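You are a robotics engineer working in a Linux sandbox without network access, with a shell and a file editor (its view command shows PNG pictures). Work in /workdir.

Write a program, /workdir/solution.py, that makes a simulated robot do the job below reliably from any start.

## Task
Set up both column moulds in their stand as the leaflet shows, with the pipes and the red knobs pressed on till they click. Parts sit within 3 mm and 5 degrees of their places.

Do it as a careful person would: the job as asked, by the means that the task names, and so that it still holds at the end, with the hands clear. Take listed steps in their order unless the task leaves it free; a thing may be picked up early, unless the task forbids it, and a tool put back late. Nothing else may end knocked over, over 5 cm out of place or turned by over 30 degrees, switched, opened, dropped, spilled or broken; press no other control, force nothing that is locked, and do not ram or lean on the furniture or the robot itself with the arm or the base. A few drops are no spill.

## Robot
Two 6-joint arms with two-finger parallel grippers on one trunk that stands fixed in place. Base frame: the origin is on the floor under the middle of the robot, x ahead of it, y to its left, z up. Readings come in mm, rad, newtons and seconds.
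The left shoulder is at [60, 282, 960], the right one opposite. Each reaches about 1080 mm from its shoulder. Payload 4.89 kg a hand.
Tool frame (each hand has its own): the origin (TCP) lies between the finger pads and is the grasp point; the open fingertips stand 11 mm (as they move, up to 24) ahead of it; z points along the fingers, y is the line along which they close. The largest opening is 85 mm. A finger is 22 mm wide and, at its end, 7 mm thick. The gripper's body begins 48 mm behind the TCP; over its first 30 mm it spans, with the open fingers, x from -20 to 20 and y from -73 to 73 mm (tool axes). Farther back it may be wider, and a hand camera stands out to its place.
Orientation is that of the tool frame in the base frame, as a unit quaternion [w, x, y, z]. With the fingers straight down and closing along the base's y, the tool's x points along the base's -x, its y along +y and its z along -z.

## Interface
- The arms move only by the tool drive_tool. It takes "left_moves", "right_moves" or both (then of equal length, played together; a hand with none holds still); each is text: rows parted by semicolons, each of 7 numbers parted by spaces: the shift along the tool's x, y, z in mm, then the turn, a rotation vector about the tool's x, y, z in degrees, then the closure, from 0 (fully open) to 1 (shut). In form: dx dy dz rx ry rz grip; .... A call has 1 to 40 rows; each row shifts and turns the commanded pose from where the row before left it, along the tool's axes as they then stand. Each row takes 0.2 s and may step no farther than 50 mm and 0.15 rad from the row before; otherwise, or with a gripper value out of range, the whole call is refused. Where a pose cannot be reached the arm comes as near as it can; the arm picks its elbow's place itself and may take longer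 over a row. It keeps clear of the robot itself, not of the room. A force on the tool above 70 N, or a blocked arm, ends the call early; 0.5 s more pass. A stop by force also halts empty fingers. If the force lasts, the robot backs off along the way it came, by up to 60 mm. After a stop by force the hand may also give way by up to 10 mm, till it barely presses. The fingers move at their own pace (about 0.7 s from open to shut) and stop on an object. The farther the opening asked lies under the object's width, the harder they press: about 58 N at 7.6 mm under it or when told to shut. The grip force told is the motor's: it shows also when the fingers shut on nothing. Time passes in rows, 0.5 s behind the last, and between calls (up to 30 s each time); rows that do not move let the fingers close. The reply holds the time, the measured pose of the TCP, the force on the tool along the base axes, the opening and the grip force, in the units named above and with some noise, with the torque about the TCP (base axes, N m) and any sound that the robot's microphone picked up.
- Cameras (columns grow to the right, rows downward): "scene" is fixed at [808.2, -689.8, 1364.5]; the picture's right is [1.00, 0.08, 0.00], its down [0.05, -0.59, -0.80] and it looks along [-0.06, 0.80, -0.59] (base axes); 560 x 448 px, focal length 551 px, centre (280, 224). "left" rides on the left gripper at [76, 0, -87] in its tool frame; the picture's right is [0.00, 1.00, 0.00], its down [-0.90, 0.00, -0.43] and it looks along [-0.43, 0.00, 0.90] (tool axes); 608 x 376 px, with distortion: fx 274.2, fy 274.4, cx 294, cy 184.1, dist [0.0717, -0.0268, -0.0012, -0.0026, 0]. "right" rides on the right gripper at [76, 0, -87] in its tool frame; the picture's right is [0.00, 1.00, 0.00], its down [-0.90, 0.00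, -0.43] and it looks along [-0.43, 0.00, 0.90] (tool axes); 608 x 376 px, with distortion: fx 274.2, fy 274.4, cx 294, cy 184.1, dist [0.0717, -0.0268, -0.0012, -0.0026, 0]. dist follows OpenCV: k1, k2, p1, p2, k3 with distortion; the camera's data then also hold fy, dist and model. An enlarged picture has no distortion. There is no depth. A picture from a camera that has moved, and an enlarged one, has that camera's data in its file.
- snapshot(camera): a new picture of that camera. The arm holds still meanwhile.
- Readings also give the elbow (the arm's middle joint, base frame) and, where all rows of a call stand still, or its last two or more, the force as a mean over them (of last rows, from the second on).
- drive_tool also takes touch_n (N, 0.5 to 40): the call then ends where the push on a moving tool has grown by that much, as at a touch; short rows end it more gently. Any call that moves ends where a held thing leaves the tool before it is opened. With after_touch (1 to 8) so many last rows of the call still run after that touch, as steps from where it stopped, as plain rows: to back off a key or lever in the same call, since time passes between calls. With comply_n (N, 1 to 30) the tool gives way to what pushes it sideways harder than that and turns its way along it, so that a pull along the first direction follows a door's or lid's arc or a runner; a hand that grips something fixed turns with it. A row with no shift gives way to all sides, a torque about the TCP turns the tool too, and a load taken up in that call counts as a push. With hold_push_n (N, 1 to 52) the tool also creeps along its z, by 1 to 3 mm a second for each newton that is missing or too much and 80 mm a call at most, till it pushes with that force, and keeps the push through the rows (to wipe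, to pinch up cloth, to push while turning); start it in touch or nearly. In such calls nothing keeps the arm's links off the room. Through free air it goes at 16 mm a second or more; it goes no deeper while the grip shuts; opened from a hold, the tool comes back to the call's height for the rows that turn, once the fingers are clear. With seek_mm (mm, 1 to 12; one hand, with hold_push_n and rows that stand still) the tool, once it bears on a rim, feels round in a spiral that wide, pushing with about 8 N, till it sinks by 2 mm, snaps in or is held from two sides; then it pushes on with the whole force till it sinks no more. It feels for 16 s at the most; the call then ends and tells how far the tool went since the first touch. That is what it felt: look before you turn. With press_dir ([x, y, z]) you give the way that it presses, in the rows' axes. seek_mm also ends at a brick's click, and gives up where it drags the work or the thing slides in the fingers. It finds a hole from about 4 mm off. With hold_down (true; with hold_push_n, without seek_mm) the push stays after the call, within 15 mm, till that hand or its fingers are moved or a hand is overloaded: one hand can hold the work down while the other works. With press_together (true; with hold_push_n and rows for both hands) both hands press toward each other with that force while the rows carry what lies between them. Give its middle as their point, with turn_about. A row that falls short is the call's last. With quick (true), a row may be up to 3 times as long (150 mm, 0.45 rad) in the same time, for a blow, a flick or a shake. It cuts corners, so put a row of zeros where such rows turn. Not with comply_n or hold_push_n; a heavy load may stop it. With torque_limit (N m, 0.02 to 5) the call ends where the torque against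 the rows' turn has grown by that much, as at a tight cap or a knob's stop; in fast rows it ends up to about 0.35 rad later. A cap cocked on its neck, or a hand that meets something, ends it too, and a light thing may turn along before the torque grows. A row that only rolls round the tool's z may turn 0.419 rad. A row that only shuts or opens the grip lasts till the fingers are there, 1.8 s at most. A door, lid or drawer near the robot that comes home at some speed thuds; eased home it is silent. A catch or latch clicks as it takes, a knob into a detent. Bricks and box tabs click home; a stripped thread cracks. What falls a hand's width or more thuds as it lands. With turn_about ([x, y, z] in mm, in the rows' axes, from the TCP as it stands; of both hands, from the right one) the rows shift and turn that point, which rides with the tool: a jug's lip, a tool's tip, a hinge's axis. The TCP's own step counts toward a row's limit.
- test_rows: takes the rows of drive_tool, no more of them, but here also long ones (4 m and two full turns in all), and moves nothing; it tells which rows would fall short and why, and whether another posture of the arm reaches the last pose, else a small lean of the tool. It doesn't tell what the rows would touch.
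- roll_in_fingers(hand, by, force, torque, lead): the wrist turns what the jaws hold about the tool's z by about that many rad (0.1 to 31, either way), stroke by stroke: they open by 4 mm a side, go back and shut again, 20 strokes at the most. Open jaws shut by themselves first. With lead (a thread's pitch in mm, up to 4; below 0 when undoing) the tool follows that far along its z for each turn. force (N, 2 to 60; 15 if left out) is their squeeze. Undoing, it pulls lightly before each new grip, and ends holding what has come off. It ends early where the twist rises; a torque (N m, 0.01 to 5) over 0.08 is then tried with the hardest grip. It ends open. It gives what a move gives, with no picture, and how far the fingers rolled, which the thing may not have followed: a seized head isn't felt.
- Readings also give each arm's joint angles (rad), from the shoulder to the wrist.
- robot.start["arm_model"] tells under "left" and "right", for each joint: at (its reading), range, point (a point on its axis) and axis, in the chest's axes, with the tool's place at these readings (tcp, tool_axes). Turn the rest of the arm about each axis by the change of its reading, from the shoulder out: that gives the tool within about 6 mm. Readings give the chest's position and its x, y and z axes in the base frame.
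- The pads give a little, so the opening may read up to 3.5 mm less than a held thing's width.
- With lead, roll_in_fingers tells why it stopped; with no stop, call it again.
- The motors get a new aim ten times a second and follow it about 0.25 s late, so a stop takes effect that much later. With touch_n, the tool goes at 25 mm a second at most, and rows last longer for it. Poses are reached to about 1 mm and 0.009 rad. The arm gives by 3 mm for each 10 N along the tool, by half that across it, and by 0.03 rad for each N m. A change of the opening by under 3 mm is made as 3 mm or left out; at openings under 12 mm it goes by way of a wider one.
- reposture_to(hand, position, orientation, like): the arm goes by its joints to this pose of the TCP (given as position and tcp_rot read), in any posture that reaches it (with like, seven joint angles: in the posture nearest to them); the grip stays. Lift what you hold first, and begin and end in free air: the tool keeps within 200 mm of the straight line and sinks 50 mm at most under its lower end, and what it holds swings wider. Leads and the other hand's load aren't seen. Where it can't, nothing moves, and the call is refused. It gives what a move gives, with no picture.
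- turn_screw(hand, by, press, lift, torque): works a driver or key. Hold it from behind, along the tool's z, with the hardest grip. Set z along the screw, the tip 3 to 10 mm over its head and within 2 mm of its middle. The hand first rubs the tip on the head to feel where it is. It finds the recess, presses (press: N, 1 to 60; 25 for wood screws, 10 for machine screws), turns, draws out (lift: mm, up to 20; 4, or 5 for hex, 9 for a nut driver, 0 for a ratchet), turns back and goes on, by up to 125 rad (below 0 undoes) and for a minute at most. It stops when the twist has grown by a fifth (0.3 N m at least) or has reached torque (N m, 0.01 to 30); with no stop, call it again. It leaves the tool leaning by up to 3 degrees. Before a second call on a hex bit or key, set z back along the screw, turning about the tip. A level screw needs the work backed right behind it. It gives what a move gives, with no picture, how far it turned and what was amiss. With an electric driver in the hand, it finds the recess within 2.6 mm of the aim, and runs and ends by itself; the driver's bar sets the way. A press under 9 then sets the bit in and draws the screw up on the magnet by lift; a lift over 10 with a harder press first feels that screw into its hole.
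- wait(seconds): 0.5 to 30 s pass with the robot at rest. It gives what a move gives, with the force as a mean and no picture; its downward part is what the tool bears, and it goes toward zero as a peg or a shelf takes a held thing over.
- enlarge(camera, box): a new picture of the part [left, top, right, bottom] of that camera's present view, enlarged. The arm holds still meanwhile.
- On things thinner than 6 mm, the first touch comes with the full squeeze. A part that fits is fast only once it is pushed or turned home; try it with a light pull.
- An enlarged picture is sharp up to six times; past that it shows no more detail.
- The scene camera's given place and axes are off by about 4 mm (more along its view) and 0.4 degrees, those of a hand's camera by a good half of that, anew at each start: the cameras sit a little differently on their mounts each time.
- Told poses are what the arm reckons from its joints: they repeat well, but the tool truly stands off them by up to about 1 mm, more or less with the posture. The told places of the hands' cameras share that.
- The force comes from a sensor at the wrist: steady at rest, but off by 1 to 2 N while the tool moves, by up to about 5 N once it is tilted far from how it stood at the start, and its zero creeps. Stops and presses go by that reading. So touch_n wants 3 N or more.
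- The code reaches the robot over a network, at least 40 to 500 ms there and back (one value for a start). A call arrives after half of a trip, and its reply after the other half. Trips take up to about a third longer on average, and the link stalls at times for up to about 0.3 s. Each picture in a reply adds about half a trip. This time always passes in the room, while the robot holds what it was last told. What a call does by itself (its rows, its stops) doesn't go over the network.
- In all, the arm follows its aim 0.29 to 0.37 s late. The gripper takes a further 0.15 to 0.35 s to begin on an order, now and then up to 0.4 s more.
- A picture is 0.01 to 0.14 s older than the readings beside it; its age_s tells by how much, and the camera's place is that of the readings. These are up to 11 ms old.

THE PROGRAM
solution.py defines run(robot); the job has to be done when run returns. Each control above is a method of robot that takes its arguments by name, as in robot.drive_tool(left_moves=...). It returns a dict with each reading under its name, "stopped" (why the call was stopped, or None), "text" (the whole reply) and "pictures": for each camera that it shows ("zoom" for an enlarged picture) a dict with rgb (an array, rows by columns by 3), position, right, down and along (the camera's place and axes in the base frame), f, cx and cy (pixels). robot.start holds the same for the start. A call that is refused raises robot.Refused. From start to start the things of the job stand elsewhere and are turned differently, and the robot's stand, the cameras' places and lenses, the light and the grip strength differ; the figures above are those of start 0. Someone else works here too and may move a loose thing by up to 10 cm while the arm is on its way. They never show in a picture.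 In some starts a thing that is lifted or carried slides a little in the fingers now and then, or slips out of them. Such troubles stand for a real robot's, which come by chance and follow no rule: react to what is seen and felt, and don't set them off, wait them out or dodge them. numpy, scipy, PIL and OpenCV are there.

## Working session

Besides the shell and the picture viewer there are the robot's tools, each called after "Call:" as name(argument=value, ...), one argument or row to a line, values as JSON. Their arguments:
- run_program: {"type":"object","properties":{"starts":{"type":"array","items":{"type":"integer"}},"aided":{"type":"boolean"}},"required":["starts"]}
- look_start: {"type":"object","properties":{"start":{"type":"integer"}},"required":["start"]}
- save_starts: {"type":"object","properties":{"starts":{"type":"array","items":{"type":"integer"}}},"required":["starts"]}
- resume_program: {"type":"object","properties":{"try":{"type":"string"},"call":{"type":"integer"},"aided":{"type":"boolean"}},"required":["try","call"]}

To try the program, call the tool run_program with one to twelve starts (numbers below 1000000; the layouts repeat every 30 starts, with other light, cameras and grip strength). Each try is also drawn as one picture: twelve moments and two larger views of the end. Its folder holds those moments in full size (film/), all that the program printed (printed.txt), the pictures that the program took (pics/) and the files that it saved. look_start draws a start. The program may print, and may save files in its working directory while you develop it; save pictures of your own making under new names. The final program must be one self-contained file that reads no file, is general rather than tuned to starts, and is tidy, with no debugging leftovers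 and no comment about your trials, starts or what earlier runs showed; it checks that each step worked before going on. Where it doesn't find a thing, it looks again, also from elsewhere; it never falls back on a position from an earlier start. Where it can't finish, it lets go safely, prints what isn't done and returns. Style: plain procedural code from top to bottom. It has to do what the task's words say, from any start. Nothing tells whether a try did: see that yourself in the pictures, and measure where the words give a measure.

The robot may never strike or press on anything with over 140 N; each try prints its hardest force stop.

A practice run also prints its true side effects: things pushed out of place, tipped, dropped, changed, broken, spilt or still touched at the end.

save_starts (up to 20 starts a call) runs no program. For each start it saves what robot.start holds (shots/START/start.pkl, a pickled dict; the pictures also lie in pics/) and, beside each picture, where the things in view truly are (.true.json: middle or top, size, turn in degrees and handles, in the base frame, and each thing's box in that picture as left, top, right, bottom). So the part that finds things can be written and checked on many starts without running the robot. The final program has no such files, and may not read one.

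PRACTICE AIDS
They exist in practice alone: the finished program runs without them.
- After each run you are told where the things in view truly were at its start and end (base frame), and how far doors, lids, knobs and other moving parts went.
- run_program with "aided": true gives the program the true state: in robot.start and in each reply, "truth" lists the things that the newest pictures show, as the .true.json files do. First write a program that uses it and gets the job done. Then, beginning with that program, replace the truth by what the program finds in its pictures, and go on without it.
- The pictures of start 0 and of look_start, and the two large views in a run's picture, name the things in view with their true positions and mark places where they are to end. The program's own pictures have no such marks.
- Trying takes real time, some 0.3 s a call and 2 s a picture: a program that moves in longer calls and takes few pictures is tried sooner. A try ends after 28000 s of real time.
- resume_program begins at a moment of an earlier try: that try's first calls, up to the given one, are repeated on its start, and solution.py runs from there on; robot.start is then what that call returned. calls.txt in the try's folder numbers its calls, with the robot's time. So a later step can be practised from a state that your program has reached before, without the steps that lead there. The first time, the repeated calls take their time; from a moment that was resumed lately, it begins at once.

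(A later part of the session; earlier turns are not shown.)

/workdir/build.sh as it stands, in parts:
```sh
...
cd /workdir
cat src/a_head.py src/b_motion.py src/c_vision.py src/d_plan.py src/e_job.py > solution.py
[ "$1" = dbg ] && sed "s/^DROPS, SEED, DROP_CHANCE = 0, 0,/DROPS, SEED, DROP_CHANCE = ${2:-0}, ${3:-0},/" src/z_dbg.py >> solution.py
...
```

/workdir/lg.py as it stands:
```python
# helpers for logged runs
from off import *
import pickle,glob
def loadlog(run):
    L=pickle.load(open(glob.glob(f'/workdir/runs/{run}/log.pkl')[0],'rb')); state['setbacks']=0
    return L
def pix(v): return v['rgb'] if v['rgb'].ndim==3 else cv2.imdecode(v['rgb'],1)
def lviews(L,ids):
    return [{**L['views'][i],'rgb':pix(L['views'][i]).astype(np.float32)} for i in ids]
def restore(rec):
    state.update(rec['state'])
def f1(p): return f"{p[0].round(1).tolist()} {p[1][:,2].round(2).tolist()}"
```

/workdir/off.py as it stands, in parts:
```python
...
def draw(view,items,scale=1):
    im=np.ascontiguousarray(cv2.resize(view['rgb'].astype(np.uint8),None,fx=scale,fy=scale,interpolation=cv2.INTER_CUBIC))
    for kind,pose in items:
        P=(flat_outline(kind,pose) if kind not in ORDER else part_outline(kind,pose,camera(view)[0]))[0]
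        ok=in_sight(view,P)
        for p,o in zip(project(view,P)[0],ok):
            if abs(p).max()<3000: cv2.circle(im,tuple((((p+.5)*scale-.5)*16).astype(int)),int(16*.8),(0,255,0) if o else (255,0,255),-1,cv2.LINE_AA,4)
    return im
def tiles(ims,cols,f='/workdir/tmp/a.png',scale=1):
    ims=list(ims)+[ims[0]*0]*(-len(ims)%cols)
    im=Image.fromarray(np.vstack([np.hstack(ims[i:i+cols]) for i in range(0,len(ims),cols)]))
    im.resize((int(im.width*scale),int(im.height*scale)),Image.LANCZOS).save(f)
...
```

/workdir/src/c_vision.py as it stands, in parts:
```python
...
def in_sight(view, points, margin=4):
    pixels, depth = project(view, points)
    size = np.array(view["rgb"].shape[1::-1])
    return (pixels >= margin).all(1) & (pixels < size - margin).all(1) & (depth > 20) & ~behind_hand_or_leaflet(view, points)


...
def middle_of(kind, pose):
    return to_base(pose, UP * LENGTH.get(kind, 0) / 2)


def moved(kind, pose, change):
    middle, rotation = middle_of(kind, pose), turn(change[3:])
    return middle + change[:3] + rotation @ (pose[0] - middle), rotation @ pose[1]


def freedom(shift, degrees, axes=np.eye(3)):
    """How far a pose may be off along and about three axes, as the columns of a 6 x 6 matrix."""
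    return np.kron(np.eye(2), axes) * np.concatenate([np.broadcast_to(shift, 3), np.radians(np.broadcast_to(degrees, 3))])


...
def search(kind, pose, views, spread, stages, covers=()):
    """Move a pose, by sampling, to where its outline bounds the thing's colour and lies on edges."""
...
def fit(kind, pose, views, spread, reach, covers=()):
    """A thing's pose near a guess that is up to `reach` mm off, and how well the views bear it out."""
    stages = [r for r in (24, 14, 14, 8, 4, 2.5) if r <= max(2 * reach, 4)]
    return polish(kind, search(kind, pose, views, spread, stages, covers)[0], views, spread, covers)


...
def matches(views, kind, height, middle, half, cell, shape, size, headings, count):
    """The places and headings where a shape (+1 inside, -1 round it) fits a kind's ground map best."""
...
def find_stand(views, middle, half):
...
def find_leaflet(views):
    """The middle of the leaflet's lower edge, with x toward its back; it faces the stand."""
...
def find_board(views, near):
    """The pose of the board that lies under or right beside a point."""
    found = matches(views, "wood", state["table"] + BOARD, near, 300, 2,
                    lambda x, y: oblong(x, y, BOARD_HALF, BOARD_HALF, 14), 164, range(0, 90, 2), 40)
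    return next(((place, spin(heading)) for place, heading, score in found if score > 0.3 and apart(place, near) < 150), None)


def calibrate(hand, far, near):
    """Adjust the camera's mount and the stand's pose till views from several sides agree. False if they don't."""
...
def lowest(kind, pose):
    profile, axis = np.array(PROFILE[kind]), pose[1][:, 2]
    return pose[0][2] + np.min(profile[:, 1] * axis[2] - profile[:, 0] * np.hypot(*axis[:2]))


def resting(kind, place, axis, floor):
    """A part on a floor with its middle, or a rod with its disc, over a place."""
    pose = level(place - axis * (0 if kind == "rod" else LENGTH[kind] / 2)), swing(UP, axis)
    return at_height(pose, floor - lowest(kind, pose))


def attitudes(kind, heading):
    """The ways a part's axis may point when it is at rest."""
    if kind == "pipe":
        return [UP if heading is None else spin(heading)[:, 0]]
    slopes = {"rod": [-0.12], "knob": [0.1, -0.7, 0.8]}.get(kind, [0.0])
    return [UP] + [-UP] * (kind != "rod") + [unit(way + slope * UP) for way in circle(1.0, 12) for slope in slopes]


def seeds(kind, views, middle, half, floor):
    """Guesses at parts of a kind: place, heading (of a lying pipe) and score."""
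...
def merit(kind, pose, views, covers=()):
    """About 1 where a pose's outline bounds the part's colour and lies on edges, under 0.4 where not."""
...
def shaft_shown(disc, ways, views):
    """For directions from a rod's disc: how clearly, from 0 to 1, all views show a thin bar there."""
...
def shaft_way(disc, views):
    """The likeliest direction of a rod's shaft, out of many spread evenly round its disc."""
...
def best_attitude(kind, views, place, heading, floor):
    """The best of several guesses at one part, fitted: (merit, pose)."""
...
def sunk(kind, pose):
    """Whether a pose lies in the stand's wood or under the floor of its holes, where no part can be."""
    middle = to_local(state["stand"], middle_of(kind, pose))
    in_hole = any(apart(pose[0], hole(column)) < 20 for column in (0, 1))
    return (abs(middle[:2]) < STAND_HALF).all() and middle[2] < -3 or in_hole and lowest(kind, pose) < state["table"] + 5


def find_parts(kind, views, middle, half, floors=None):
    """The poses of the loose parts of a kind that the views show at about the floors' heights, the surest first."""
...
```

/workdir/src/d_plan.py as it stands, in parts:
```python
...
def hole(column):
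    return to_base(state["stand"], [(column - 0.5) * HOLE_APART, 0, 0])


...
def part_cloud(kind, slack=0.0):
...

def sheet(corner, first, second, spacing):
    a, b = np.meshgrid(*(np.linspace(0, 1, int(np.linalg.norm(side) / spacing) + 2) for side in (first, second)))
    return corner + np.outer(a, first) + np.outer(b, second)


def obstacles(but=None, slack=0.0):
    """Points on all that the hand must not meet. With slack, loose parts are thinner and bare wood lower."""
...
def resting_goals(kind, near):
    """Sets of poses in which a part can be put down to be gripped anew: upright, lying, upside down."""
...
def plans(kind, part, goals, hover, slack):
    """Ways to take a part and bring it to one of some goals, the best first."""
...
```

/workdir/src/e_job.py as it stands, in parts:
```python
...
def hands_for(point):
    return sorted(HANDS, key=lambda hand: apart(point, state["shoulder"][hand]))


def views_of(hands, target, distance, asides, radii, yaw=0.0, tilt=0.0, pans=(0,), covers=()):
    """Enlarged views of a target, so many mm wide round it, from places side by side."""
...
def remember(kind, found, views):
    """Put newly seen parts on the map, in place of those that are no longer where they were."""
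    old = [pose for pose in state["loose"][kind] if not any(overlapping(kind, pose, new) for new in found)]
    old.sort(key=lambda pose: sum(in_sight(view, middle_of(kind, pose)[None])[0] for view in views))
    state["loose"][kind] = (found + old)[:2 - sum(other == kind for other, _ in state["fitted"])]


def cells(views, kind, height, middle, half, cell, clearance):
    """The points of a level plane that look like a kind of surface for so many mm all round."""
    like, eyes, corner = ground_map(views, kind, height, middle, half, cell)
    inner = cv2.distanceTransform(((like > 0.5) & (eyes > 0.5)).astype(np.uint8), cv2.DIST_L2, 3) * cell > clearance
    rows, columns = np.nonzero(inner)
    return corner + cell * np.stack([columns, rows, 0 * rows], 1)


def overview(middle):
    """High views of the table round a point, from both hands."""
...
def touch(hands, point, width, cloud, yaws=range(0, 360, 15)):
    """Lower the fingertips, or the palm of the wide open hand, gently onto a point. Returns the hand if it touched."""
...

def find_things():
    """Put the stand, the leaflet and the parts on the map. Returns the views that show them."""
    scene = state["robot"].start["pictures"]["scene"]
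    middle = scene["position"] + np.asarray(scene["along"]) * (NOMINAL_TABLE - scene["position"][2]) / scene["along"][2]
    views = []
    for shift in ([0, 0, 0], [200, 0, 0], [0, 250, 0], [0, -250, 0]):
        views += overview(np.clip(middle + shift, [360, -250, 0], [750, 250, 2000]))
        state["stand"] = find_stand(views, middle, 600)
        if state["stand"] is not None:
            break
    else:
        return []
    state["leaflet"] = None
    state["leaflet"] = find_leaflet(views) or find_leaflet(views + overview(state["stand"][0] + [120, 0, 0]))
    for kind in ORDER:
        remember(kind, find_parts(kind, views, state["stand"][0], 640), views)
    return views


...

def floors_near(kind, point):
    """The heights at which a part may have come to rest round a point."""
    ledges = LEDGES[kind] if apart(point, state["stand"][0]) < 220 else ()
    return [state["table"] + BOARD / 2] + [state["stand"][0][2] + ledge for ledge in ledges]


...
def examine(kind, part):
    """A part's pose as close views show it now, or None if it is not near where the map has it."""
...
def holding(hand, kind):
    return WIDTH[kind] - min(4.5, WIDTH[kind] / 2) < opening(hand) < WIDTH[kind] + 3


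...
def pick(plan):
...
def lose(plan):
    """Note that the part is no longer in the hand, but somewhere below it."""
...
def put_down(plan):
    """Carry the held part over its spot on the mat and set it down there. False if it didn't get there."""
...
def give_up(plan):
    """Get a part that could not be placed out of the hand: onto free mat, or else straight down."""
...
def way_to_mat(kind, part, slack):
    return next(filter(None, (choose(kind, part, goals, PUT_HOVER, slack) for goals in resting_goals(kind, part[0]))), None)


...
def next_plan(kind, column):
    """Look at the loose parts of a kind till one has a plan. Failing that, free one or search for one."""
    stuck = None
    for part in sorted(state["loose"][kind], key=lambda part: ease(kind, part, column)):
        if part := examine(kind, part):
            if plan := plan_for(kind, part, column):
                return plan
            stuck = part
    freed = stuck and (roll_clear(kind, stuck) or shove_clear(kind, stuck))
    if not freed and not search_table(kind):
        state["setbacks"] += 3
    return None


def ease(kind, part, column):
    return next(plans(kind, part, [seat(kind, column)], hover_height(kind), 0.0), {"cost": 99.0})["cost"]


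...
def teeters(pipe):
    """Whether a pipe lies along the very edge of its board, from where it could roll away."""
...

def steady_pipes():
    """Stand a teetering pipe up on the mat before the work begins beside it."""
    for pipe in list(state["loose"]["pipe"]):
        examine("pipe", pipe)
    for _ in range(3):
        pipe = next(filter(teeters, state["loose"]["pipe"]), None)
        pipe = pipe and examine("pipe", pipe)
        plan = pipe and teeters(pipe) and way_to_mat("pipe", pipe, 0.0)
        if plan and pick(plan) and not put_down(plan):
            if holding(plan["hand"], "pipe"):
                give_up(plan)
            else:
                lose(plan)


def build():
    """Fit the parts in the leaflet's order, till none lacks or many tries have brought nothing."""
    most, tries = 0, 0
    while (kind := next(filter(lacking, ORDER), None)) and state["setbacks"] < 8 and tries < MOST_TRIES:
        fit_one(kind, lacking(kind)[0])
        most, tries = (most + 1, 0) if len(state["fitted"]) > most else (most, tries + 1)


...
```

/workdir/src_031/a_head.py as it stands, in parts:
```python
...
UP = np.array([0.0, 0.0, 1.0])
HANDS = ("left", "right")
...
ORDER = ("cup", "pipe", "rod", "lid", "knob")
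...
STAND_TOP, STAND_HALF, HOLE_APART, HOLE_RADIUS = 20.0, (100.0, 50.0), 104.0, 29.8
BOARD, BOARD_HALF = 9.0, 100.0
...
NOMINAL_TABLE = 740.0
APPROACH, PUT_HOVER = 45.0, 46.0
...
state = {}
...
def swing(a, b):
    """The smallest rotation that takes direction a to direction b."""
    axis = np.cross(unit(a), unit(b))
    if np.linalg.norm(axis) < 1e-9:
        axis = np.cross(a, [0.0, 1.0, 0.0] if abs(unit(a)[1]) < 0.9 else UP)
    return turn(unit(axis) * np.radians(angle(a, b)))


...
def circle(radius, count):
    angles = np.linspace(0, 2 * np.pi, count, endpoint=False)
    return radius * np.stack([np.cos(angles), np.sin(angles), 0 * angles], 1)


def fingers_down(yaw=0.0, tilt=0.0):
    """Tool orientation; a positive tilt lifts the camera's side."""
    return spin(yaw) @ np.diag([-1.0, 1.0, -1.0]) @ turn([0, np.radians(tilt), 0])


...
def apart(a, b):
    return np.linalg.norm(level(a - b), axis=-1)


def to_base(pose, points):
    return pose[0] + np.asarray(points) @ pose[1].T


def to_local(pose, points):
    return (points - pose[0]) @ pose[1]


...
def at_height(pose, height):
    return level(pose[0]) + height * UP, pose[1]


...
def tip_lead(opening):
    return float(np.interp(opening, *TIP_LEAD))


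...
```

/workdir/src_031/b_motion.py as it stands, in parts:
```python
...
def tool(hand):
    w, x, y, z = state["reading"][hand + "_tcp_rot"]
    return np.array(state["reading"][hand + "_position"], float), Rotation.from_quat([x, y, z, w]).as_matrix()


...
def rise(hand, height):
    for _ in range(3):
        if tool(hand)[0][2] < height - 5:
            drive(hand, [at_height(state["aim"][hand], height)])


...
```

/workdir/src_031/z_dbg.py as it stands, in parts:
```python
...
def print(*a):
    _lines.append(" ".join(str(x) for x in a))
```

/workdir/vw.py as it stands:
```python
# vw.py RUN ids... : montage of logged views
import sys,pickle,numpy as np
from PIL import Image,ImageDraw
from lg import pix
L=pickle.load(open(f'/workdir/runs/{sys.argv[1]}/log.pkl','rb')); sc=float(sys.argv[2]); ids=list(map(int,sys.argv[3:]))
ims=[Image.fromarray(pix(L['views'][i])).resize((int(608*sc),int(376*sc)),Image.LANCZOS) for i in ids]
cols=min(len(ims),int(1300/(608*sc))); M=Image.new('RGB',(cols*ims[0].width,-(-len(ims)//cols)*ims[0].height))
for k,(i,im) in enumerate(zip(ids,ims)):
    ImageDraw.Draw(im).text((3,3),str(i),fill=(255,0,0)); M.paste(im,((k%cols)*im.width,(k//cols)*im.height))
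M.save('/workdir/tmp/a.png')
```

```bash
cd /workdir; sed -n 280,308p src/c_vision.py; cat src/z_dbg.py; ls runs | tail -30; ls runs/038_start26 runs/038_start26/film; cat off.py | head -30
```

```text
    """Least squares on the edges next to a pose's outline. Also gives the share of it that lies on edges."""
    total, support = np.zeros(6), 0.0
    for width in (2.0, 1.2, 0.8):
        now = moved(kind, pose, spread @ total)
        lines = gather_lines(kind, now, views, 2.5, covers)
        if lines is None or len(lines["step"]) < 20:
            return pose, 0.0
        lever, noise = leverage(kind, now, lines, spread), np.maximum(0.7 * lines["pixel"], 0.3)
        change = np.zeros(6)
        for _ in range(3):
            places, strength = nearest_edges(lines, lever @ change, 1.5 * width * noise)
            weight = strength / (1 + ((places - lever @ change) / (width * noise)) ** 2) ** 2 / noise ** 2 / 8
            change = np.linalg.solve(np.eye(6) + (lever.T * weight) @ lever, (lever.T * weight) @ places - total)
        support = float(np.mean(strength * np.exp(-0.5 * ((places - lever @ change) / (1.5 * noise)) ** 2)))
        total = total + change
    return moved(kind, pose, spread @ total), support


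def fit(kind, pose, views, spread, reach, covers=()):
    """A thing's pose near a guess that is up to `reach` mm off, and how well the views bear it out."""
    stages = [r for r in (24, 14, 14, 8, 4, 2.5) if r <= max(2 * reach, 4)]
    return polish(kind, search(kind, pose, views, spread, stages, covers)[0], views, spread, covers)


# ---------------------------------------------------------------- finding things

def ground_map(views, kind, height, middle, half, cell):
    """A kind's likeness on a level plane (rows along y), and how many eyes see each cell."""
    count = int(2 * half / cell) + 1


# ---------------------------------------------------------------- debugging (practice only)
import pickle, time, traceback, copy
DROPS, SEED, DROP_CHANCE = 0, 0, {"cup": .25, "pipe": .15, "rod": .35, "lid": .45, "knob": .6}
LOG = {"views": [], "fits": []}
_depth = [0]


def _fmt(v):
    if isinstance(v, tuple) and len(v) == 2 and isinstance(v[1], np.ndarray) and v[1].shape == (3, 3):
        return f"<{v[0].round(1).tolist()} z{v[1][:, 2].round(2).tolist()}>".replace(", ", ",")
    if isinstance(v, np.ndarray):
        return str(v.round(1).tolist()).replace(", ", ",") if v.size < 7 else "arr"
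        if "grasp" in v:
            h = v["held"]
            return f"plan({v['hand']} {v['kind']} c{v['cost']:.1f} w{v['width']} g{_fmt(v['grasp'])} held{_fmt(h)} put{_fmt(v['put'])})"
        return f"v{v['id']}" if "id" in v else "dict"
    if isinstance(v, (list, tuple)):
        return "[" + ",".join(_fmt(x) for x in v[:6]) + "]"
    if isinstance(v, (float, np.floating)):
        return f"{v:.2f}"
    return str(v)[:70]


def _trace(name, args=True):
    f = globals()[name]

    def g(*a, **k):
        t0 = time.process_time()
        _depth[0] += 1
        try:
            r = f(*a, **k)
        finally:
            _depth[0] -= 1
        shown = ",".join(_fmt(x) for x in a) if args is True else ",".join(_fmt(a[i]) for i in args)
        print(f"{state['reading']['time']:.0f} " + " " * _depth[0] + f"{name}({shown}) -> {_fmt(r)} [{time.process_time() - t0:.0f}s]")
        return r
    globals()[name] = g


_look, _fit, _drive, _note, _run, _reaches, _merit, _route = look, fit, drive, note, run, reaches, merit, route
_quiet = [0]


def look(hand, point, radius):
    v = _look(hand, point, radius)
    v["id"] = len(LOG["views"])
    v["truth"] = _last[0].get("truth")
    LOG["views"].append({k: (cv2.imencode(".png", x.astype(np.uint8), [cv2.IMWRITE_PNG_COMPRESSION, 3])[1] if k == "rgb" else x) for k, x in v.items()})
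    return v


def _snap():
    return copy.deepcopy({k: state[k] for k in ("mount", "cast", "leaflet", "table", "stand", "fitted", "loose", "shoulder", "mat", "boards", "aim", "pipe board") if k in state})


def fit(kind, pose, views, spread, reach, covers=()):
    r = _fit(kind, pose, views, spread, reach, covers)
    who = traceback.extract_stack(limit=2)[0].name
    if who not in ("best_attitude", "calibrate", "find_stand", "turned_over"):
        LOG["fits"].append(dict(who=who, kind=kind, pose=pose, views=[v["id"] for v in views], spread=spread, reach=reach, covers=covers, out=r, state=_snap()))
        m = _merit(kind, r[0], views, covers) if kind in ORDER else 0
        print(f"      #{len(LOG['fits']) - 1} {who} {kind} {_fmt(views)} at {_fmt(r[0][0])} d{_fmt(middle_of(kind, r[0]) - middle_of(kind, pose))} a{angle(r[0][1][:, 2], pose[1][:, 2]):.1f} sup {r[1]:.2f} merit {m:.2f}")
    return r


def drive(hand, path, step=42.0, **options):
    r = _drive(hand, path, step, **options)
    if r or options.get('touch_n', 6) != 6:
        print(f"      drive {hand} {options} at {_fmt(tool(hand)[0])} off {_fmt(tool(hand)[0] - path[-1][0])} F{state['reading'][hand + '_force']} op {opening(hand)} {str(r)[:60]}")
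    return r


def reaches(hand, path):
    r = _reaches(hand, path)
    if not r:
        print("      NOREACH", hand, _fmt(path[-1]), _last[0]["text"][:170].replace("\n", " "))
    return r


def route(hand, start, goal, width, cloud, held=None):
    r = _route(hand, start, goal, width, cloud, held)
    if r is None:
        print("      NOROUTE", hand, _fmt(start), _fmt(goal))
    return r


_last = [None]


def note(reply):
    _last[0] = reply
    if reply.get("stopped") and "changed" not in reply["stopped"] and "left the tool" not in reply["stopped"]:
        print("      STOP", reply["time"], reply["stopped"][:150])
    for line in reply["text"].split("\n"):
        if line.startswith("heard"):
            print("      ", reply["time"], line)
    return _note(reply)


_find_parts = find_parts


def find_parts(kind, views, middle, half, floors=None):
    r = _find_parts(kind, views, middle, half, floors)
    LOG.setdefault("finds", []).append(dict(floors=floors, kind=kind, views=[v["id"] for v in views], middle=middle, half=half, out=r, state=_snap()))
    return r


for _n, _a in dict(find_stand=[], find_leaflet=[], calibrate=[0], get_bearings=[], gauge=[], survey=True, search_table=True, refind_stand=[], is_seated=True,
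                   choose=[0, 3, 4], pick=[], lose=[], carry=[], measure_held=[], recover=[1], insert=[], put_down=[], give_up=[], press=True, fit_one=True, secure=[1, 2], teeters=[0], roll_clear=True, shove_clear=True, touch=[1]).items():
    _trace(_n, _a)


class _Dropper:
    """Practice: opens the fingers at a random moment of a carry."""

    def __init__(self, robot):
        self.robot, self.count, self.left = robot, None, DROPS
        self.rng = np.random.default_rng(int(abs(robot.start["left_position"][0] * 10)) + SEED)

    def __getattr__(self, name):
        return getattr(self.robot, name)

    def drive_tool(self, **k):
        key = [a for a in k if a.endswith("_moves")][0]
        if self.count is None or not key.startswith(self.hand):
            return self.robot.drive_tool(**k)
        rows = [r.split() for r in k[key].split(";")]
        if k.get("touch_n") == 4:
            self.count = None
        if self.count is None or self.count >= len(rows) - 1:
            self.count = self.count and max(self.count - len(rows), 0)
            return self.robot.drive_tool(**k)
        shut = rows[0][-1]
        rows = rows[:self.count + 3]
        for r in rows[self.count:]:
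            r[-1] = str(max(float(shut) - 0.3, 0))
        self.count = None
        self.robot.drive_tool(**{key: ";".join(" ".join(r) for r in rows)})
        self.robot.wait(seconds=0.6)
        reply = self.robot.drive_tool(**{key: "0 0 0 0 0 0 " + shut})
        reply["stopped"] = "stopped in row 0 (test hand): the held thing left the tool (injected)"
        self.left -= 1
        return reply


_pick = pick


def pick(plan):
    r = _pick(plan)
    d = state["robot"]
    if DROPS:
        d.count = None
        if r and d.left > 0 and d.rng.random() < DROP_CHANCE.get(plan["kind"], 0):
            d.count, d.hand = int(d.rng.integers(2, 40)), plan["hand"]
            print("      INJECT", d.count)
    return r


def run(robot):
    try:
        _run(_Dropper(robot) if DROPS else robot)
    finally:
        LOG["state"] = _snap()
        pickle.dump(LOG, open("log.pkl", "wb"))
        open("trace.txt", "w").write("\n".join(_lines))
        _print(f"cpu {time.process_time():.0f}s rss {__import__('resource').getrusage(0).ru_maxrss // 1024}", _lines[-1][:200], "|", " ".join(sorted({l.split("(")[0].split()[-1] + "!" for l in _lines if ("-> False" in l and "teeters" not in l) or "lose(" in l or "put_down(" in l} | {w for l in _lines for w in ("STOP", "NOREACH", "NOROUTE") if w in l})))


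_lines, _print = [], print


def print(*a):
    _lines.append(" ".join(str(x) for x in a))
031_start133
031_start134
031_start135
031_start136
031_start137
032_start131
033_start131
034_start131
035_start150
035_start152
035_start153
035_start154
035_start156
035_start159
035_start168
035_start169
036_start152
036_start182
036_start186
036_start190
037_start20
037_start21
037_start22
037_start23
037_start24
037_start25
037_start26
037_start27
038_start26
038_start56
runs/038_start26:
calls.txt
film
film.png
log.pkl
pics
printed.txt
solution.py
trace.txt

runs/038_start26/film:
00_0s.png
01_28s.png
02_59s.png
03_89s.png
04_115s.png
05_146s.png
06_179s.png
07_224s.png
08_286s.png
09_361s.png
10_423s.png
11_514s.png
# offline helpers
import sys,time,numpy as np,cv2
from PIL import Image
import os
src=''.join(open('/workdir/src/'+f).read() for f in('a_head.py','b_motion.py','c_vision.py','d_plan.py','e_job.py') if os.path.exists('/workdir/src/'+f))
exec(compile(src,'sol','exec'),globals())
from dataset import load
sheet_=sheet
def mk(v):
    h=v['hand']; q=Rotation.from_matrix(v['tools'][h][1]).as_quat()
    state['reading']={h+'_position':v['tools'][h][0],h+'_tcp_rot':[q[3],*q[:3]],h+'_opening':v['open'][h]}
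    w=make_view(h,v['pic']); w['tag']=v['tag']; return w
def reset():
    state.update(mount={h:np.zeros(6) for h in HANDS},cast={h:0. for h in HANDS},leaflet=None,table=740.)
def draw(view,items,scale=1):
    im=np.ascontiguousarray(cv2.resize(view['rgb'].astype(np.uint8),None,fx=scale,fy=scale,interpolation=cv2.INTER_CUBIC))
    for kind,pose in items:
        P=(flat_outline(kind,pose) if kind not in ORDER else part_outline(kind,pose,camera(view)[0]))[0]
        ok=in_sight(view,P)
        for p,o in zip(project(view,P)[0],ok):
            if abs(p).max()<3000: cv2.circle(im,tuple((((p+.5)*scale-.5)*16).astype(int)),int(16*.8),(0,255,0) if o else (255,0,255),-1,cv2.LINE_AA,4)
    return im
def tiles(ims,cols,f='/workdir/tmp/a.png',scale=1):
    ims=list(ims)+[ims[0]*0]*(-len(ims)%cols)
    im=Image.fromarray(np.vstack([np.hstack(ims[i:i+cols]) for i in range(0,len(ims),cols)]))
    im.resize((int(im.width*scale),int(im.height*scale)),Image.LANCZOS).save(f)
def true_axis(t):
    return spin(t['yaw'])@turn([np.radians(t['tilt']),0,0])@UP
```

```bash
cd /workdir; cat > t40.py <<'E'
from lg import *
L=loadlog('038_start26')
print(len(L['views']))
for i,F in enumerate(L['finds'][:5]):
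    print(i,F['kind'],F['views'][0],F['views'][-1],[f1(p) for p in F['out']])
print(L['views'][17].get('truth') and [(t['name'],t.get('middle'),t.get('tilt')) for t in L['views'][17]['truth']])
E
python3 t40.py; python3 vw.py 038_start26 0.8 16 17 18 19 20 21
```

```text
103
0 cup 0 15 ['[307.4, 438.7, 744.9] [0.0, -0.0, 1.0]', '[373.3, 304.1, 745.6] [-0.0, -0.0, 1.0]']
1 pipe 0 15 ['[540.1, 312.1, 764.2] [-0.32, 0.95, 0.01]', '[255.0, 247.0, 768.2] [0.48, 0.88, 0.03]']
2 rod 0 15 ['[475.3, -204.0, 747.2] [-0.0, 0.0, 1.0]']
3 lid 0 15 ['[478.1, -127.8, 749.3] [-0.09, 0.06, 0.99]', '[373.3, -117.4, 746.0] [-0.0, -0.0, 1.0]']
4 knob 0 15 ['[286.2, 7.7, 758.2] [0.0, -0.0, -1.0]', '[301.9, -195.7, 745.2] [0.0, -0.0, 1.0]']
[('column stand', None, 0), ('end cup', None, 0), ('pull rod', None, 87), ('guide lid', None, 0), ('end cup', None, 0), ('pull rod', None, 0), ('guide lid', None, 0), ('column pipe', None, 90), ('pull knob', None, 180), ('column pipe', None, 90), ('pull knob', None, 0), ('column mould leaflet', None, 0), ('pipe board', None, 0), ('rod board', None, 0)]
```

View /workdir/tmp/a.png

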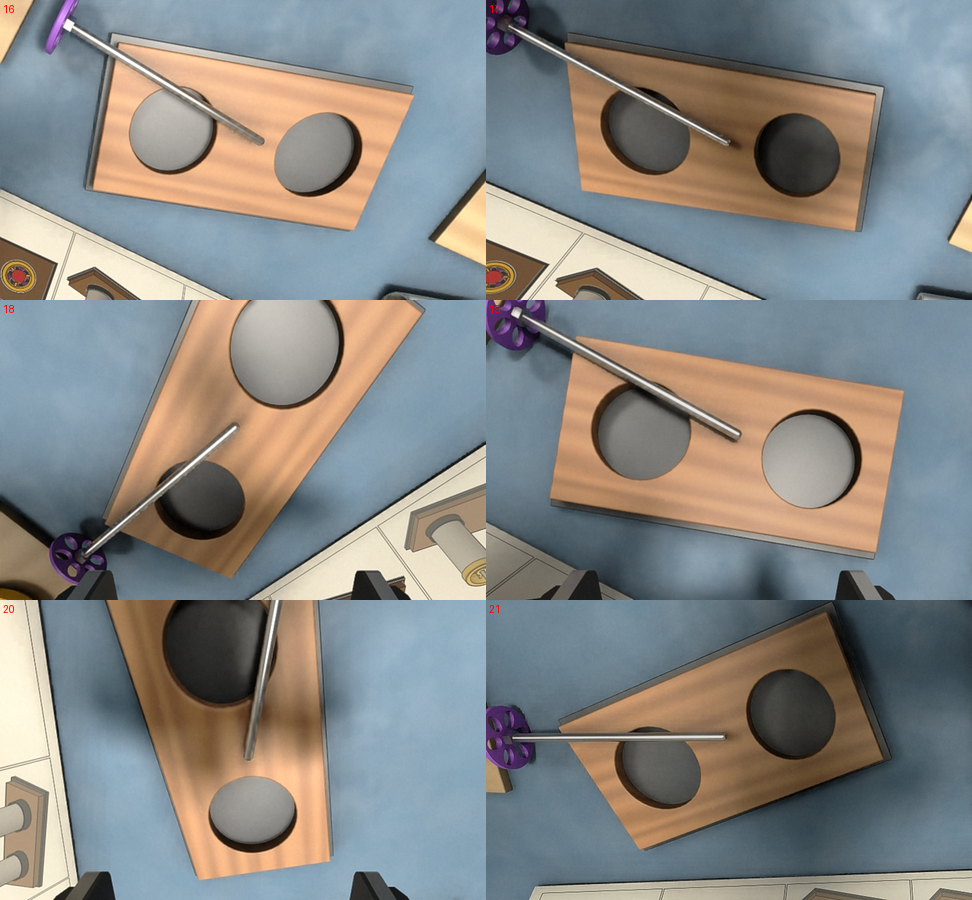

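```bash
cd /workdir; cat > t40.py <<'E'
from lg import *
L=loadlog('038_start26')
F=L['finds'][2]; restore(F)
views=lviews(L,F['views'])
print([t for t in L['views'][17]['truth'] if t['name']=='pull rod'])
floor=state['table']+BOARD/2
radius=21
for h in (4,12,20):
    print(h,[(p.round().tolist(),round(s,2)) for p,_,s in matches(views,'rod',floor+h,F['middle'],640,2,lambda x, y: 2 * (np.hypot(x, y) < radius) - 1 * (np.hypot(x, y) < radius + 16),38,[0],4)])
for place,heading,s in seeds('rod',views,F['middle'],640,floor):
    sharpest={}
    for view in sorted(views, key=lambda view: np.linalg.norm(view["at"] - place) / view["f"]):
        if in_sight(view, place + circle(21, 6)).mean() > 0.8:
            sharpest.setdefault(tuple(np.round(view["at"] / 20)), view)
    v,p=best_attitude('rod', list(sharpest.values())[:3], place, heading, floor)
    print(place,s,[w['id'] for w in sharpest.values()],v,f1(p),sunk('rod',p))
near=lviews(L,range(16,26))
print([f1(p) for p in find_parts('rod',near,state['stand'][0],220)])
E
python3 t40.py; python3 vw.py 038_start26 0.55 0 1 2 3 4 5 6 7 8 9 10 11 12 13 14 15
```

```text
[{'name': 'pull rod', 'centre': [477.0, 48.0, 765.0], 'size': [42.0, 42.0, 155.0], 'yaw': 179.0, 'tilt': 87, 'foot_top_z': [733.0, 796.0]}, {'name': 'pull rod', 'centre': [475.0, -202.0, 826.0], 'size': [42.0, 42.0, 155.0], 'yaw': -93.0, 'tilt': 0, 'foot_top_z': [749.0, 904.0]}]
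4 [([475.0, -203.0, 748.0], np.float64(0.68)), ([483.0, -31.0, 748.0], np.float64(0.32)), ([575.0, -415.0, 748.0], np.float64(0.3)), ([577.0, -439.0, 748.0], np.float64(0.29))]
12 [([473.0, -203.0, 756.0], np.float64(0.66)), ([479.0, -29.0, 756.0], np.float64(0.34)), ([573.0, -409.0, 756.0], np.float64(0.33)), ([575.0, -435.0, 756.0], np.float64(0.32))]
20 [([471.0, -201.0, 764.0], np.float64(0.59)), ([573.0, -431.0, 764.0], np.float64(0.35)), ([477.0, -25.0, 764.0], np.float64(0.34)), ([569.0, -403.0, 764.0], np.float64(0.33))]
[ 474.66102366 -203.28774193  748.5       ] 0.6784268021583557 [8, 15, 7] 1.1715394604608065 [475.2, -204.0, 747.2] [-0.0, 0.0, 1.0] False
[482.66102366 -31.28774193 748.5       ] 0.3225038945674896 [12, 5, 14, 8, 7, 1] 0.055179175018020166 [478.0, -31.0, 744.2] [-0.05, 0.03, 1.0] False
[ 574.66102366 -415.28774193  748.5       ] 0.3043549656867981 [11, 13, 15, 7] 0.30174828579873486 [578.6, -408.8, 763.0] [-0.99, -0.05, -0.12] False
[ 576.66102366 -439.28774193  748.5       ] 0.29070305824279785 [11, 13, 15] 0.33695895452984675 [577.6, -432.9, 775.7] [-0.99, -0.01, -0.13] False
[]
```

View /workdir/tmp/a.png

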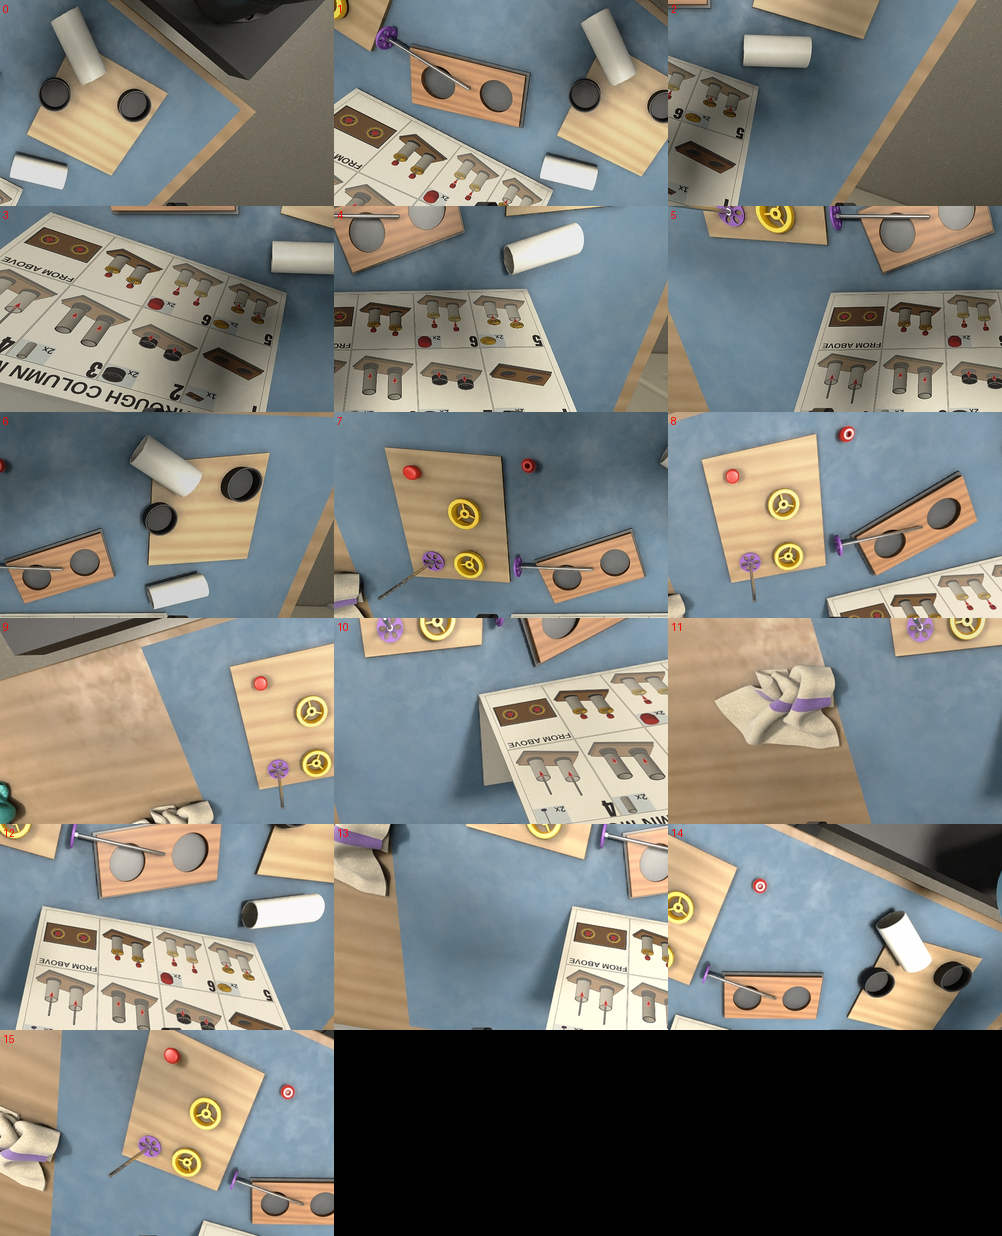

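```bash
cd /workdir; cat > t41.py <<'E'
from lg import *
L=loadlog('038_start26')
F=L['finds'][2]; restore(F)
kind='rod'
floor=state['table']+BOARD/2
place=np.array([482.66,-31.3,748.5])
for ids in ([12,5,14],[14,8,7],[8,7,1]):
    views=lviews(L,ids)
    guesses = [resting(kind, place, axis, floor) for axis in attitudes(kind, None)]
    spread = freedom([8, 8, 6],12)
    rough = [search(kind, pose, views, spread, (14, 10), []) for pose in guesses]
    print(ids)
    for r in sorted(rough,key=lambda r:-r[1])[:3]: print('  ',f1(r[0]),round(r[1],2))
    best = max(rough, key=lambda found: found[1])[0]
    disc, way = to_base(best, 2 * UP), shaft_way(to_base(best, 2 * UP), views)
    for pose in [rough[0][0], best, (disc - 2 * way, swing(UP, way))]:
        p = fit(kind, pose, views, spread, 4, [])[0]
        print(f1(pose),'->',f1(p),round(lowest(kind,p),1),round(merit(kind,p,views),2),shaft_shown(to_base(p, 2 * UP), p[1].T[2:], views))
    if ids[0]==12: tiles([draw(v,[('rod',p)]) for v in views],2)
E
python3 t41.py
```

```text
[12, 5, 14]
   [477.9, -31.6, 755.6] [0.01, 1.0, 0.01] 0.47
   [479.7, -26.9, 753.9] [0.03, -1.0, -0.04] 0.29
   [488.7, -26.1, 749.9] [-0.43, 0.9, 0.08] 0.22
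[477.6, -30.7, 747.3] [-0.02, 0.01, 1.0] -> [477.9, -30.3, 745.9] [-0.06, 0.02, 1.0] 744.7 0.14 [0.11381201]
[477.9, -31.6, 755.6] [0.01, 1.0, 0.01] -> [477.8, -30.5, 751.7] [0.01, 1.0, 0.07] 730.7 0.74 [0.4472332]
[477.9, -31.6, 755.5] [-0.0, 1.0, 0.07] -> [478.1, -30.5, 751.8] [0.01, 1.0, 0.07] 730.8 0.74 [0.45606798]
[14, 8, 7]
   [479.1, -30.7, 760.7] [-0.01, 1.0, 0.01] 0.55
   [478.9, -26.6, 760.5] [0.02, -1.0, -0.04] 0.36
   [489.3, -27.6, 763.3] [-0.42, 0.9, -0.06] 0.17
[483.8, -31.8, 744.6] [-0.08, 0.05, 1.0] -> [483.3, -32.4, 747.0] [-0.11, 0.07, 0.99] 744.3 0.16 [0.15558529]
[479.1, -30.7, 760.7] [-0.01, 1.0, 0.01] -> [478.8, -30.5, 759.7] [-0.01, 1.0, 0.05] 738.7 0.79 [0.38718802]
[479.1, -30.7, 761.0] [0.03, 0.99, -0.13] -> [478.9, -30.6, 759.6] [-0.01, 1.0, 0.05] 738.6 0.79 [0.38813195]
[8, 7, 1]
   [478.7, -30.5, 759.3] [-0.01, 1.0, 0.03] 0.57
   [477.9, -26.2, 759.8] [0.01, -1.0, -0.05] 0.35
   [487.2, -28.9, 759.2] [-0.4, 0.91, -0.04] 0.23
[478.6, -43.9, 744.8] [0.0, 0.18, 0.98] -> [477.7, -43.7, 746.9] [0.02, 0.25, 0.97] 741.5 0.18 [0.06429477]
[478.7, -30.5, 759.3] [-0.01, 1.0, 0.03] -> [478.0, -30.4, 759.0] [-0.02, 1.0, 0.04] 738.1 0.82 [0.6064491]
[479.0, -30.4, 758.8] [-0.13, 0.96, 0.26] -> [479.0, -29.6, 749.7] [-0.12, 0.94, 0.32] 729.8 0.63 [0.50858676]
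```

```bash
cd /workdir; ls runs/*/log.pkl | wc -l; du -sh runs; cat > t42.py <<'E'
from lg import *
import glob,os
def over_hole(kind,part):
    points=to_base(part,part_cloud(kind))
    points=points[points[:,2]>state['stand'][0][2]-3]
    return any((apart(points,hole(c))<HOLE_RADIUS+11).any() for c in (0,1))
for f in sorted(glob.glob('runs/0[23]*/log.pkl')):
    run=f.split('/')[1]
    if run<'024': continue
    try: L=loadlog(run)
    except Exception as e: print(run,e); continue
    out=[]
    for i,F in enumerate(L.get('finds',[])):
        restore(F)
        for p in F['out']:
            if over_hole(F['kind'],p): out.append(f"{i}:{F['kind']}@{to_local(state['stand'],p[0]).round().astype(int).tolist()}/{p[1][2,2]:.1f}/n{len(state['fitted'])}")
    if out: print(run,' '.join(out[:5]))
E
python3 t42.py
```

```text
27
4.0G	runs
031_start130 31:cup@[57, 3, 14]/1.0/n1 36:cup@[57, 3, 14]/1.0/n1
031_start131 23:cup@[-58, 1, 13]/1.0/n1 28:cup@[-58, 1, 14]/1.0/n1 56:knob@[20, 4, 13]/0.1/n8 57:knob@[-2, 9, 13]/-0.1/n8 60:knob@[21, 3, 12]/0.0/n9
031_start132 23:cup@[49, 0, 14]/1.0/n1 28:cup@[49, 0, 14]/1.0/n1
031_start133 14:cup@[-30, -2, 1]/1.0/n0 19:cup@[-30, -2, 1]/1.0/n0
031_start134 19:cup@[52, 9, 13]/1.0/n1 24:cup@[51, 9, 14]/1.0/n1
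031_start135 23:cup@[-51, -3, 14]/1.0/n1 23:cup@[54, -3, 21]/-1.0/n1 28:cup@[-51, -3, 13]/1.0/n1 28:cup@[53, -1, 16]/-1.0/n1
031_start136 59:lid@[44, 18, 121]/-0.3/n7
031_start137 19:cup@[-54, 3, 14]/1.0/n1 24:cup@[-53, 2, 14]/1.0/n1
032_start131 0:knob@[21, 2, 13]/-0.0/n9 4:knob@[29, 15, 14]/-0.0/n9 27:knob@[29, 15, 14]/-0.0/n9
033_start131 0:knob@[21, 2, 13]/0.0/n9 1:knob@[24, 11, 14]/-0.0/n9 2:knob@[21, 1, 12]/0.1/n9 4:knob@[31, 39, 12]/0.1/n9 5:knob@[7, -6, 13]/0.1/n9
034_start131 0:knob@[21, 2, 13]/-0.0/n9 1:knob@[23, 11, 13]/-0.0/n9
035_start152 58:pipe@[-53, 0, -3]/1.0/n3
036_start182 43:lid@[76, -5, 34]/0.1/n7 49:lid@[71, -33, 12]/0.4/n7
038_start56 2:rod@[-136, 57, 6]/0.0/n0 7:rod@[-137, 57, 6]/0.0/n0 12:rod@[-137, 57, 6]/0.0/n0 17:rod@[-137, 57, 6]/0.0/n0 49:rod@[-138, 60, 2]/0.0/n1
```

```bash
cd /workdir; cp -r src tmp/src_038; python3 - <<'E'
import re
p='src/e_job.py'; s=open(p).read()
old=s[s.index('def find_things():'):s.index('def floors_near')]
new='''def map_parts(views):
    for kind in ORDER:
        remember(kind, find_parts(kind, views, state["stand"][0], 640), views)


def find_things():
    """Put the stand, the leaflet and the parts on the map. Returns the views that show them."""
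    scene = state["robot"].start["pictures"]["scene"]
    middle = scene["position"] + np.asarray(scene["along"]) * (NOMINAL_TABLE - scene["position"][2]) / scene["along"][2]
    views = []
    for shift in ([0, 0, 0], [200, 0, 0], [0, 250, 0], [0, -250, 0]):
        views += overview(np.clip(middle + shift, [360, -250, 0], [750, 250, 2000]))
        state["stand"] = find_stand(views, middle, 600)
        if state["stand"] is not None:
            break
    else:
        return []
    state["leaflet"] = None
    state["leaflet"] = find_leaflet(views) or find_leaflet(views + overview(state["stand"][0] + [120, 0, 0]))
    map_parts(views)
    return views


def feel_top():
    """The height of the stand's top: the lower of two touches far apart, as something may lie on it. None if it isn't felt."""
    heights = []
    for corner in ((1, 1, 0), (-1, -1, 0), (1, -1, 0), (-1, 1, 0), (0, 0, 0)):
        point = to_base(state["stand"], np.multiply(corner, np.subtract([*STAND_HALF, 0], 15)))
        if len(heights) < 2 and (hand := touch(hands_for(state["stand"][0]), point, 3.0, obstacles())):
            heights.append(tool(hand)[0][2] - tip_lead(3.0))
            rise(hand, tool(hand)[0][2] + 60)
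    return min(heights, default=None)


def gauge(views):
    """Learn the table's height by touching the stand, then how the cameras sit. False if the stand has moved."""
    if (top := feel_top()) is None:
        return False
    state["stand"], state["table"] = at_height(state["stand"], top), top - STAND_TOP
    agreed = True
    for hand in HANDS[::-1]:
        near = views_of([hand], state["stand"][0], 330, [-110, 110], [105])
        for yaw, tilt in ((-70, -5), (0, 25), (70, -5)):
            near += views_of([hand], state["stand"][0], 200, [0], [90], yaw, tilt)
        agreed &= calibrate(hand, [view for view in views if view["hand"] == hand], near)
    return agreed


def get_bearings():
    """Map the table and calibrate on the stand; begin anew if the two don't agree."""
    for _ in range(4):
        state.update(table=NOMINAL_TABLE, mount={hand: np.zeros(6) for hand in HANDS})
        views = find_things()
        if not views:
            return False
        if gauge(views):
            break
    map_parts(views)
    state["mat"] = cells(views, "mat", state["table"], state["stand"][0], 480, 10, 40)
    pipes = [middle_of("pipe", pipe) for pipe in state["loose"]["pipe"]]
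    state["pipe board"] = find_board(views, np.mean(pipes, 0)) if pipes else None
    return True


'''
s=s.replace(old,new)
s=s.replace('''key=lambda part: ease(kind, part, column)):''','''key=lambda part: (not over_hole(kind, part), ease(kind, part, column))):''')
old=s[s.index('def steady_pipes():'):s.index('def build():')]
new='''def badly_placed(kind, part):
    return over_hole(kind, part) or kind == "pipe" and teeters(part)


def set_aside(kind):
    """Move the parts of a kind that lie over a hole, or could roll away, onto the free mat."""
    for _ in range(4):
        part = next((part for part in state["loose"][kind] if badly_placed(kind, part)), None)
        part = part and examine(kind, part)
        plan = part and badly_placed(kind, part) and way_to_mat(kind, part, 0.0)
        if plan and pick(plan) and not put_down(plan):
            if holding(plan["hand"], kind):
                give_up(plan)
            else:
                examine(kind, lose(plan))


def make_room():
    for pipe in list(state["loose"]["pipe"]):
        examine("pipe", pipe)
    for kind in ORDER[1:]:
        set_aside(kind)


'''
s=s.replace(old,new).replace('            steady_pipes()\n','            make_room()\n')
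open(p,'w').write(s)
p='src/d_plan.py'; s=open(p).read()
s=s.replace('''def sheet(corner''','''def over_hole(kind, part):
    points = to_base(part, part_cloud(kind))
    points = points[points[:, 2] > state["stand"][0][2] - 3]
    return any((apart(points, hole(column)) < HOLE_RADIUS + 11).any() for column in (0, 1))


def sheet(corner''')
open(p,'w').write(s)
E
cat > t43.py <<'E'
from lg import *
L=loadlog('038_start56')
F=L['finds'][17]; restore(F); state['asked']={h:85 for h in HANDS}
state["turns"] = {(around, slant): fingers_down(around, slant) for around in range(0, 360, 15) for slant in range(-180, 180, 5)}
print(f1(state['stand']),state['table'],[f1(p) for p in state['loose']['rod']])
rod=[p for p in state['loose']['rod'] if over_hole('rod',p)][0]
others=[p for p in state['loose']['rod'] if p is not rod]
def test(rod):
    state['loose']['rod']=others+[rod]
    for i,goals in enumerate(resting_goals('rod',rod[0])):
        t=time.time(); p=next(plans('rod',rod,goals,PUT_HOVER,0.0),None)
        print('  ',i,p and (p['hand'],round(p['cost'],1),p['width'],f1(p['grasp']),to_local(rod,p['grasp'][0]).round(1)),f'{time.time()-t:.1f}s')
test(rod)
S=state['stand']
for disc,tip in (([-136,57,1],[0,0,3]),([-110,0,1],[40,0,3]),([-52,-62,1],[-52,90,3]),([-110,-40,1],[30,30,3]),([120,20,1],[-30,-10,3])):
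    a,b=to_base(S,disc),to_base(S,tip); print(disc,tip); test((a,swing(UP,b-a)))
E
python3 t43.py; grep -n "rod" runs/038_start56/trace.txt | head -20 | cut -c1-260
```

```text
[483.1, 119.6, 759.2] [0.0, 0.0, 1.0] 740.0 ['[474.1, -199.8, 750.8] [-0.0, 0.01, 1.0]', '[478.1, -28.2, 765.7] [-0.01, 1.0, 0.04]']
204:713  survey(rod,[473.7,-199.1,829.2],0) -> [<[474.0,-199.2,749.7] z[-0.0,0.0,1.0]>,<[472.7,-28.6,763.2] z[-0.08,1.0,0.06]>] [3s]
205:713  choose(rod,160.00,0.00) -> plan(right rod c2.6 w24.0 g<[473.8,-198.8,901.8] z[0.0,-0.0,-1.0]> held<[-0.0,0.0,152.1] z[0.0,-0.0,-1.0]> put<[501.7,70.9,902.7] z[-0.0,0.0,-1.0]>) [0s]
206:      #79 pick rod [v165] at [472.8,-200.0,749.6] d[-1.5,-1.1,-0.1] a0.3 sup 0.60 merit 0.80
209:      #80 measure_held rod [v168] at [498.4,72.7,913.2] d[-1.4,2.5,2.7] a0.6 sup 0.74 merit 0.94
210:      #81 measure_held rod [v168] at [498.6,72.8,912.9] d[-1.0,2.7,10.4] a0.8 sup 0.75 merit 0.97
211:      #82 measure_held rod [v168] at [501.6,74.5,897.1] d[0.3,3.5,2.6] a0.6 sup 0.59 merit 0.77
212:      #83 measure_held rod [v168] at [503.3,75.7,888.5] d[0.8,3.8,2.0] a1.7 sup 0.58 merit 0.68
213:      #84 measure_held rod [v168] at [505.1,76.8,880.4] d[1.0,3.9,1.8] a3.1 sup 0.57 merit 0.59
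214:      #85 measure_held rod [v168] at [496.4,70.6,871.5] d[-2.1,1.7,1.0] a2.0 sup 0.63 merit 0.46
221:      #89 is_seated rod [v170,v172] at [501.3,74.2,751.6] d[1.1,0.9,1.0] a0.3 sup 0.80 merit 0.00
222:768   is_seated(right,rod,0) -> True [0s]
223:768  secure(rod,0) -> None [0s]
224:768 fit_one(rod,0) -> None [8s]
225:783  survey(rod,[466.6,48.5,767.6],0) -> [<[475.8,-30.5,760.3] z[-0.06,1.0,0.04]>] [4s]
226:783  choose(rod,160.00,0.00) -> None [3s]
227:783  choose(rod,46.00,0.00) -> None [4s]
229:801  choose(rod,46.00,0.00) -> plan(right rod c29.2 w24.0 g<[474.5,-9.9,780.9] z[-0.01,0.21,-0.98]> held<[24.6,0.0,15.8] z[-0.98,0.0,0.17]> put<[571.7,-204.2,780.8] z[0.05,0.01,-1.0]>) [3s]
230:      #90 pick rod [v177] at [472.5,-29.2,760.2] d[-3.3,1.4,0.0] a0.1 sup 0.51 merit 0.91
233:      #91 measure_held rod [v178] at [546.1,-208.4,810.6] d[-2.6,2.3,1.3] a0.3 sup 0.64 merit 1.01
234:      #92 measure_held rod [v178] at [546.3,-208.4,810.3] d[-2.4,2.4,8.6] a0.4 sup 0.64 merit 1.01Traceback (most recent call last):
  File "/workdir/t43.py", line 13, in <module>
    test(rod)
    ~~~~^^^^^
  File "/workdir/t43.py", line 10, in test
    for i,goals in enumerate(resting_goals('rod',rod[0])):
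                             ~~~~~~~~~~~~~^^^^^^^^^^^^^^
  File "sol", line 1068, in resting_goals
  File "sol", line 1055, in free_spots
KeyError: 'mat'
```

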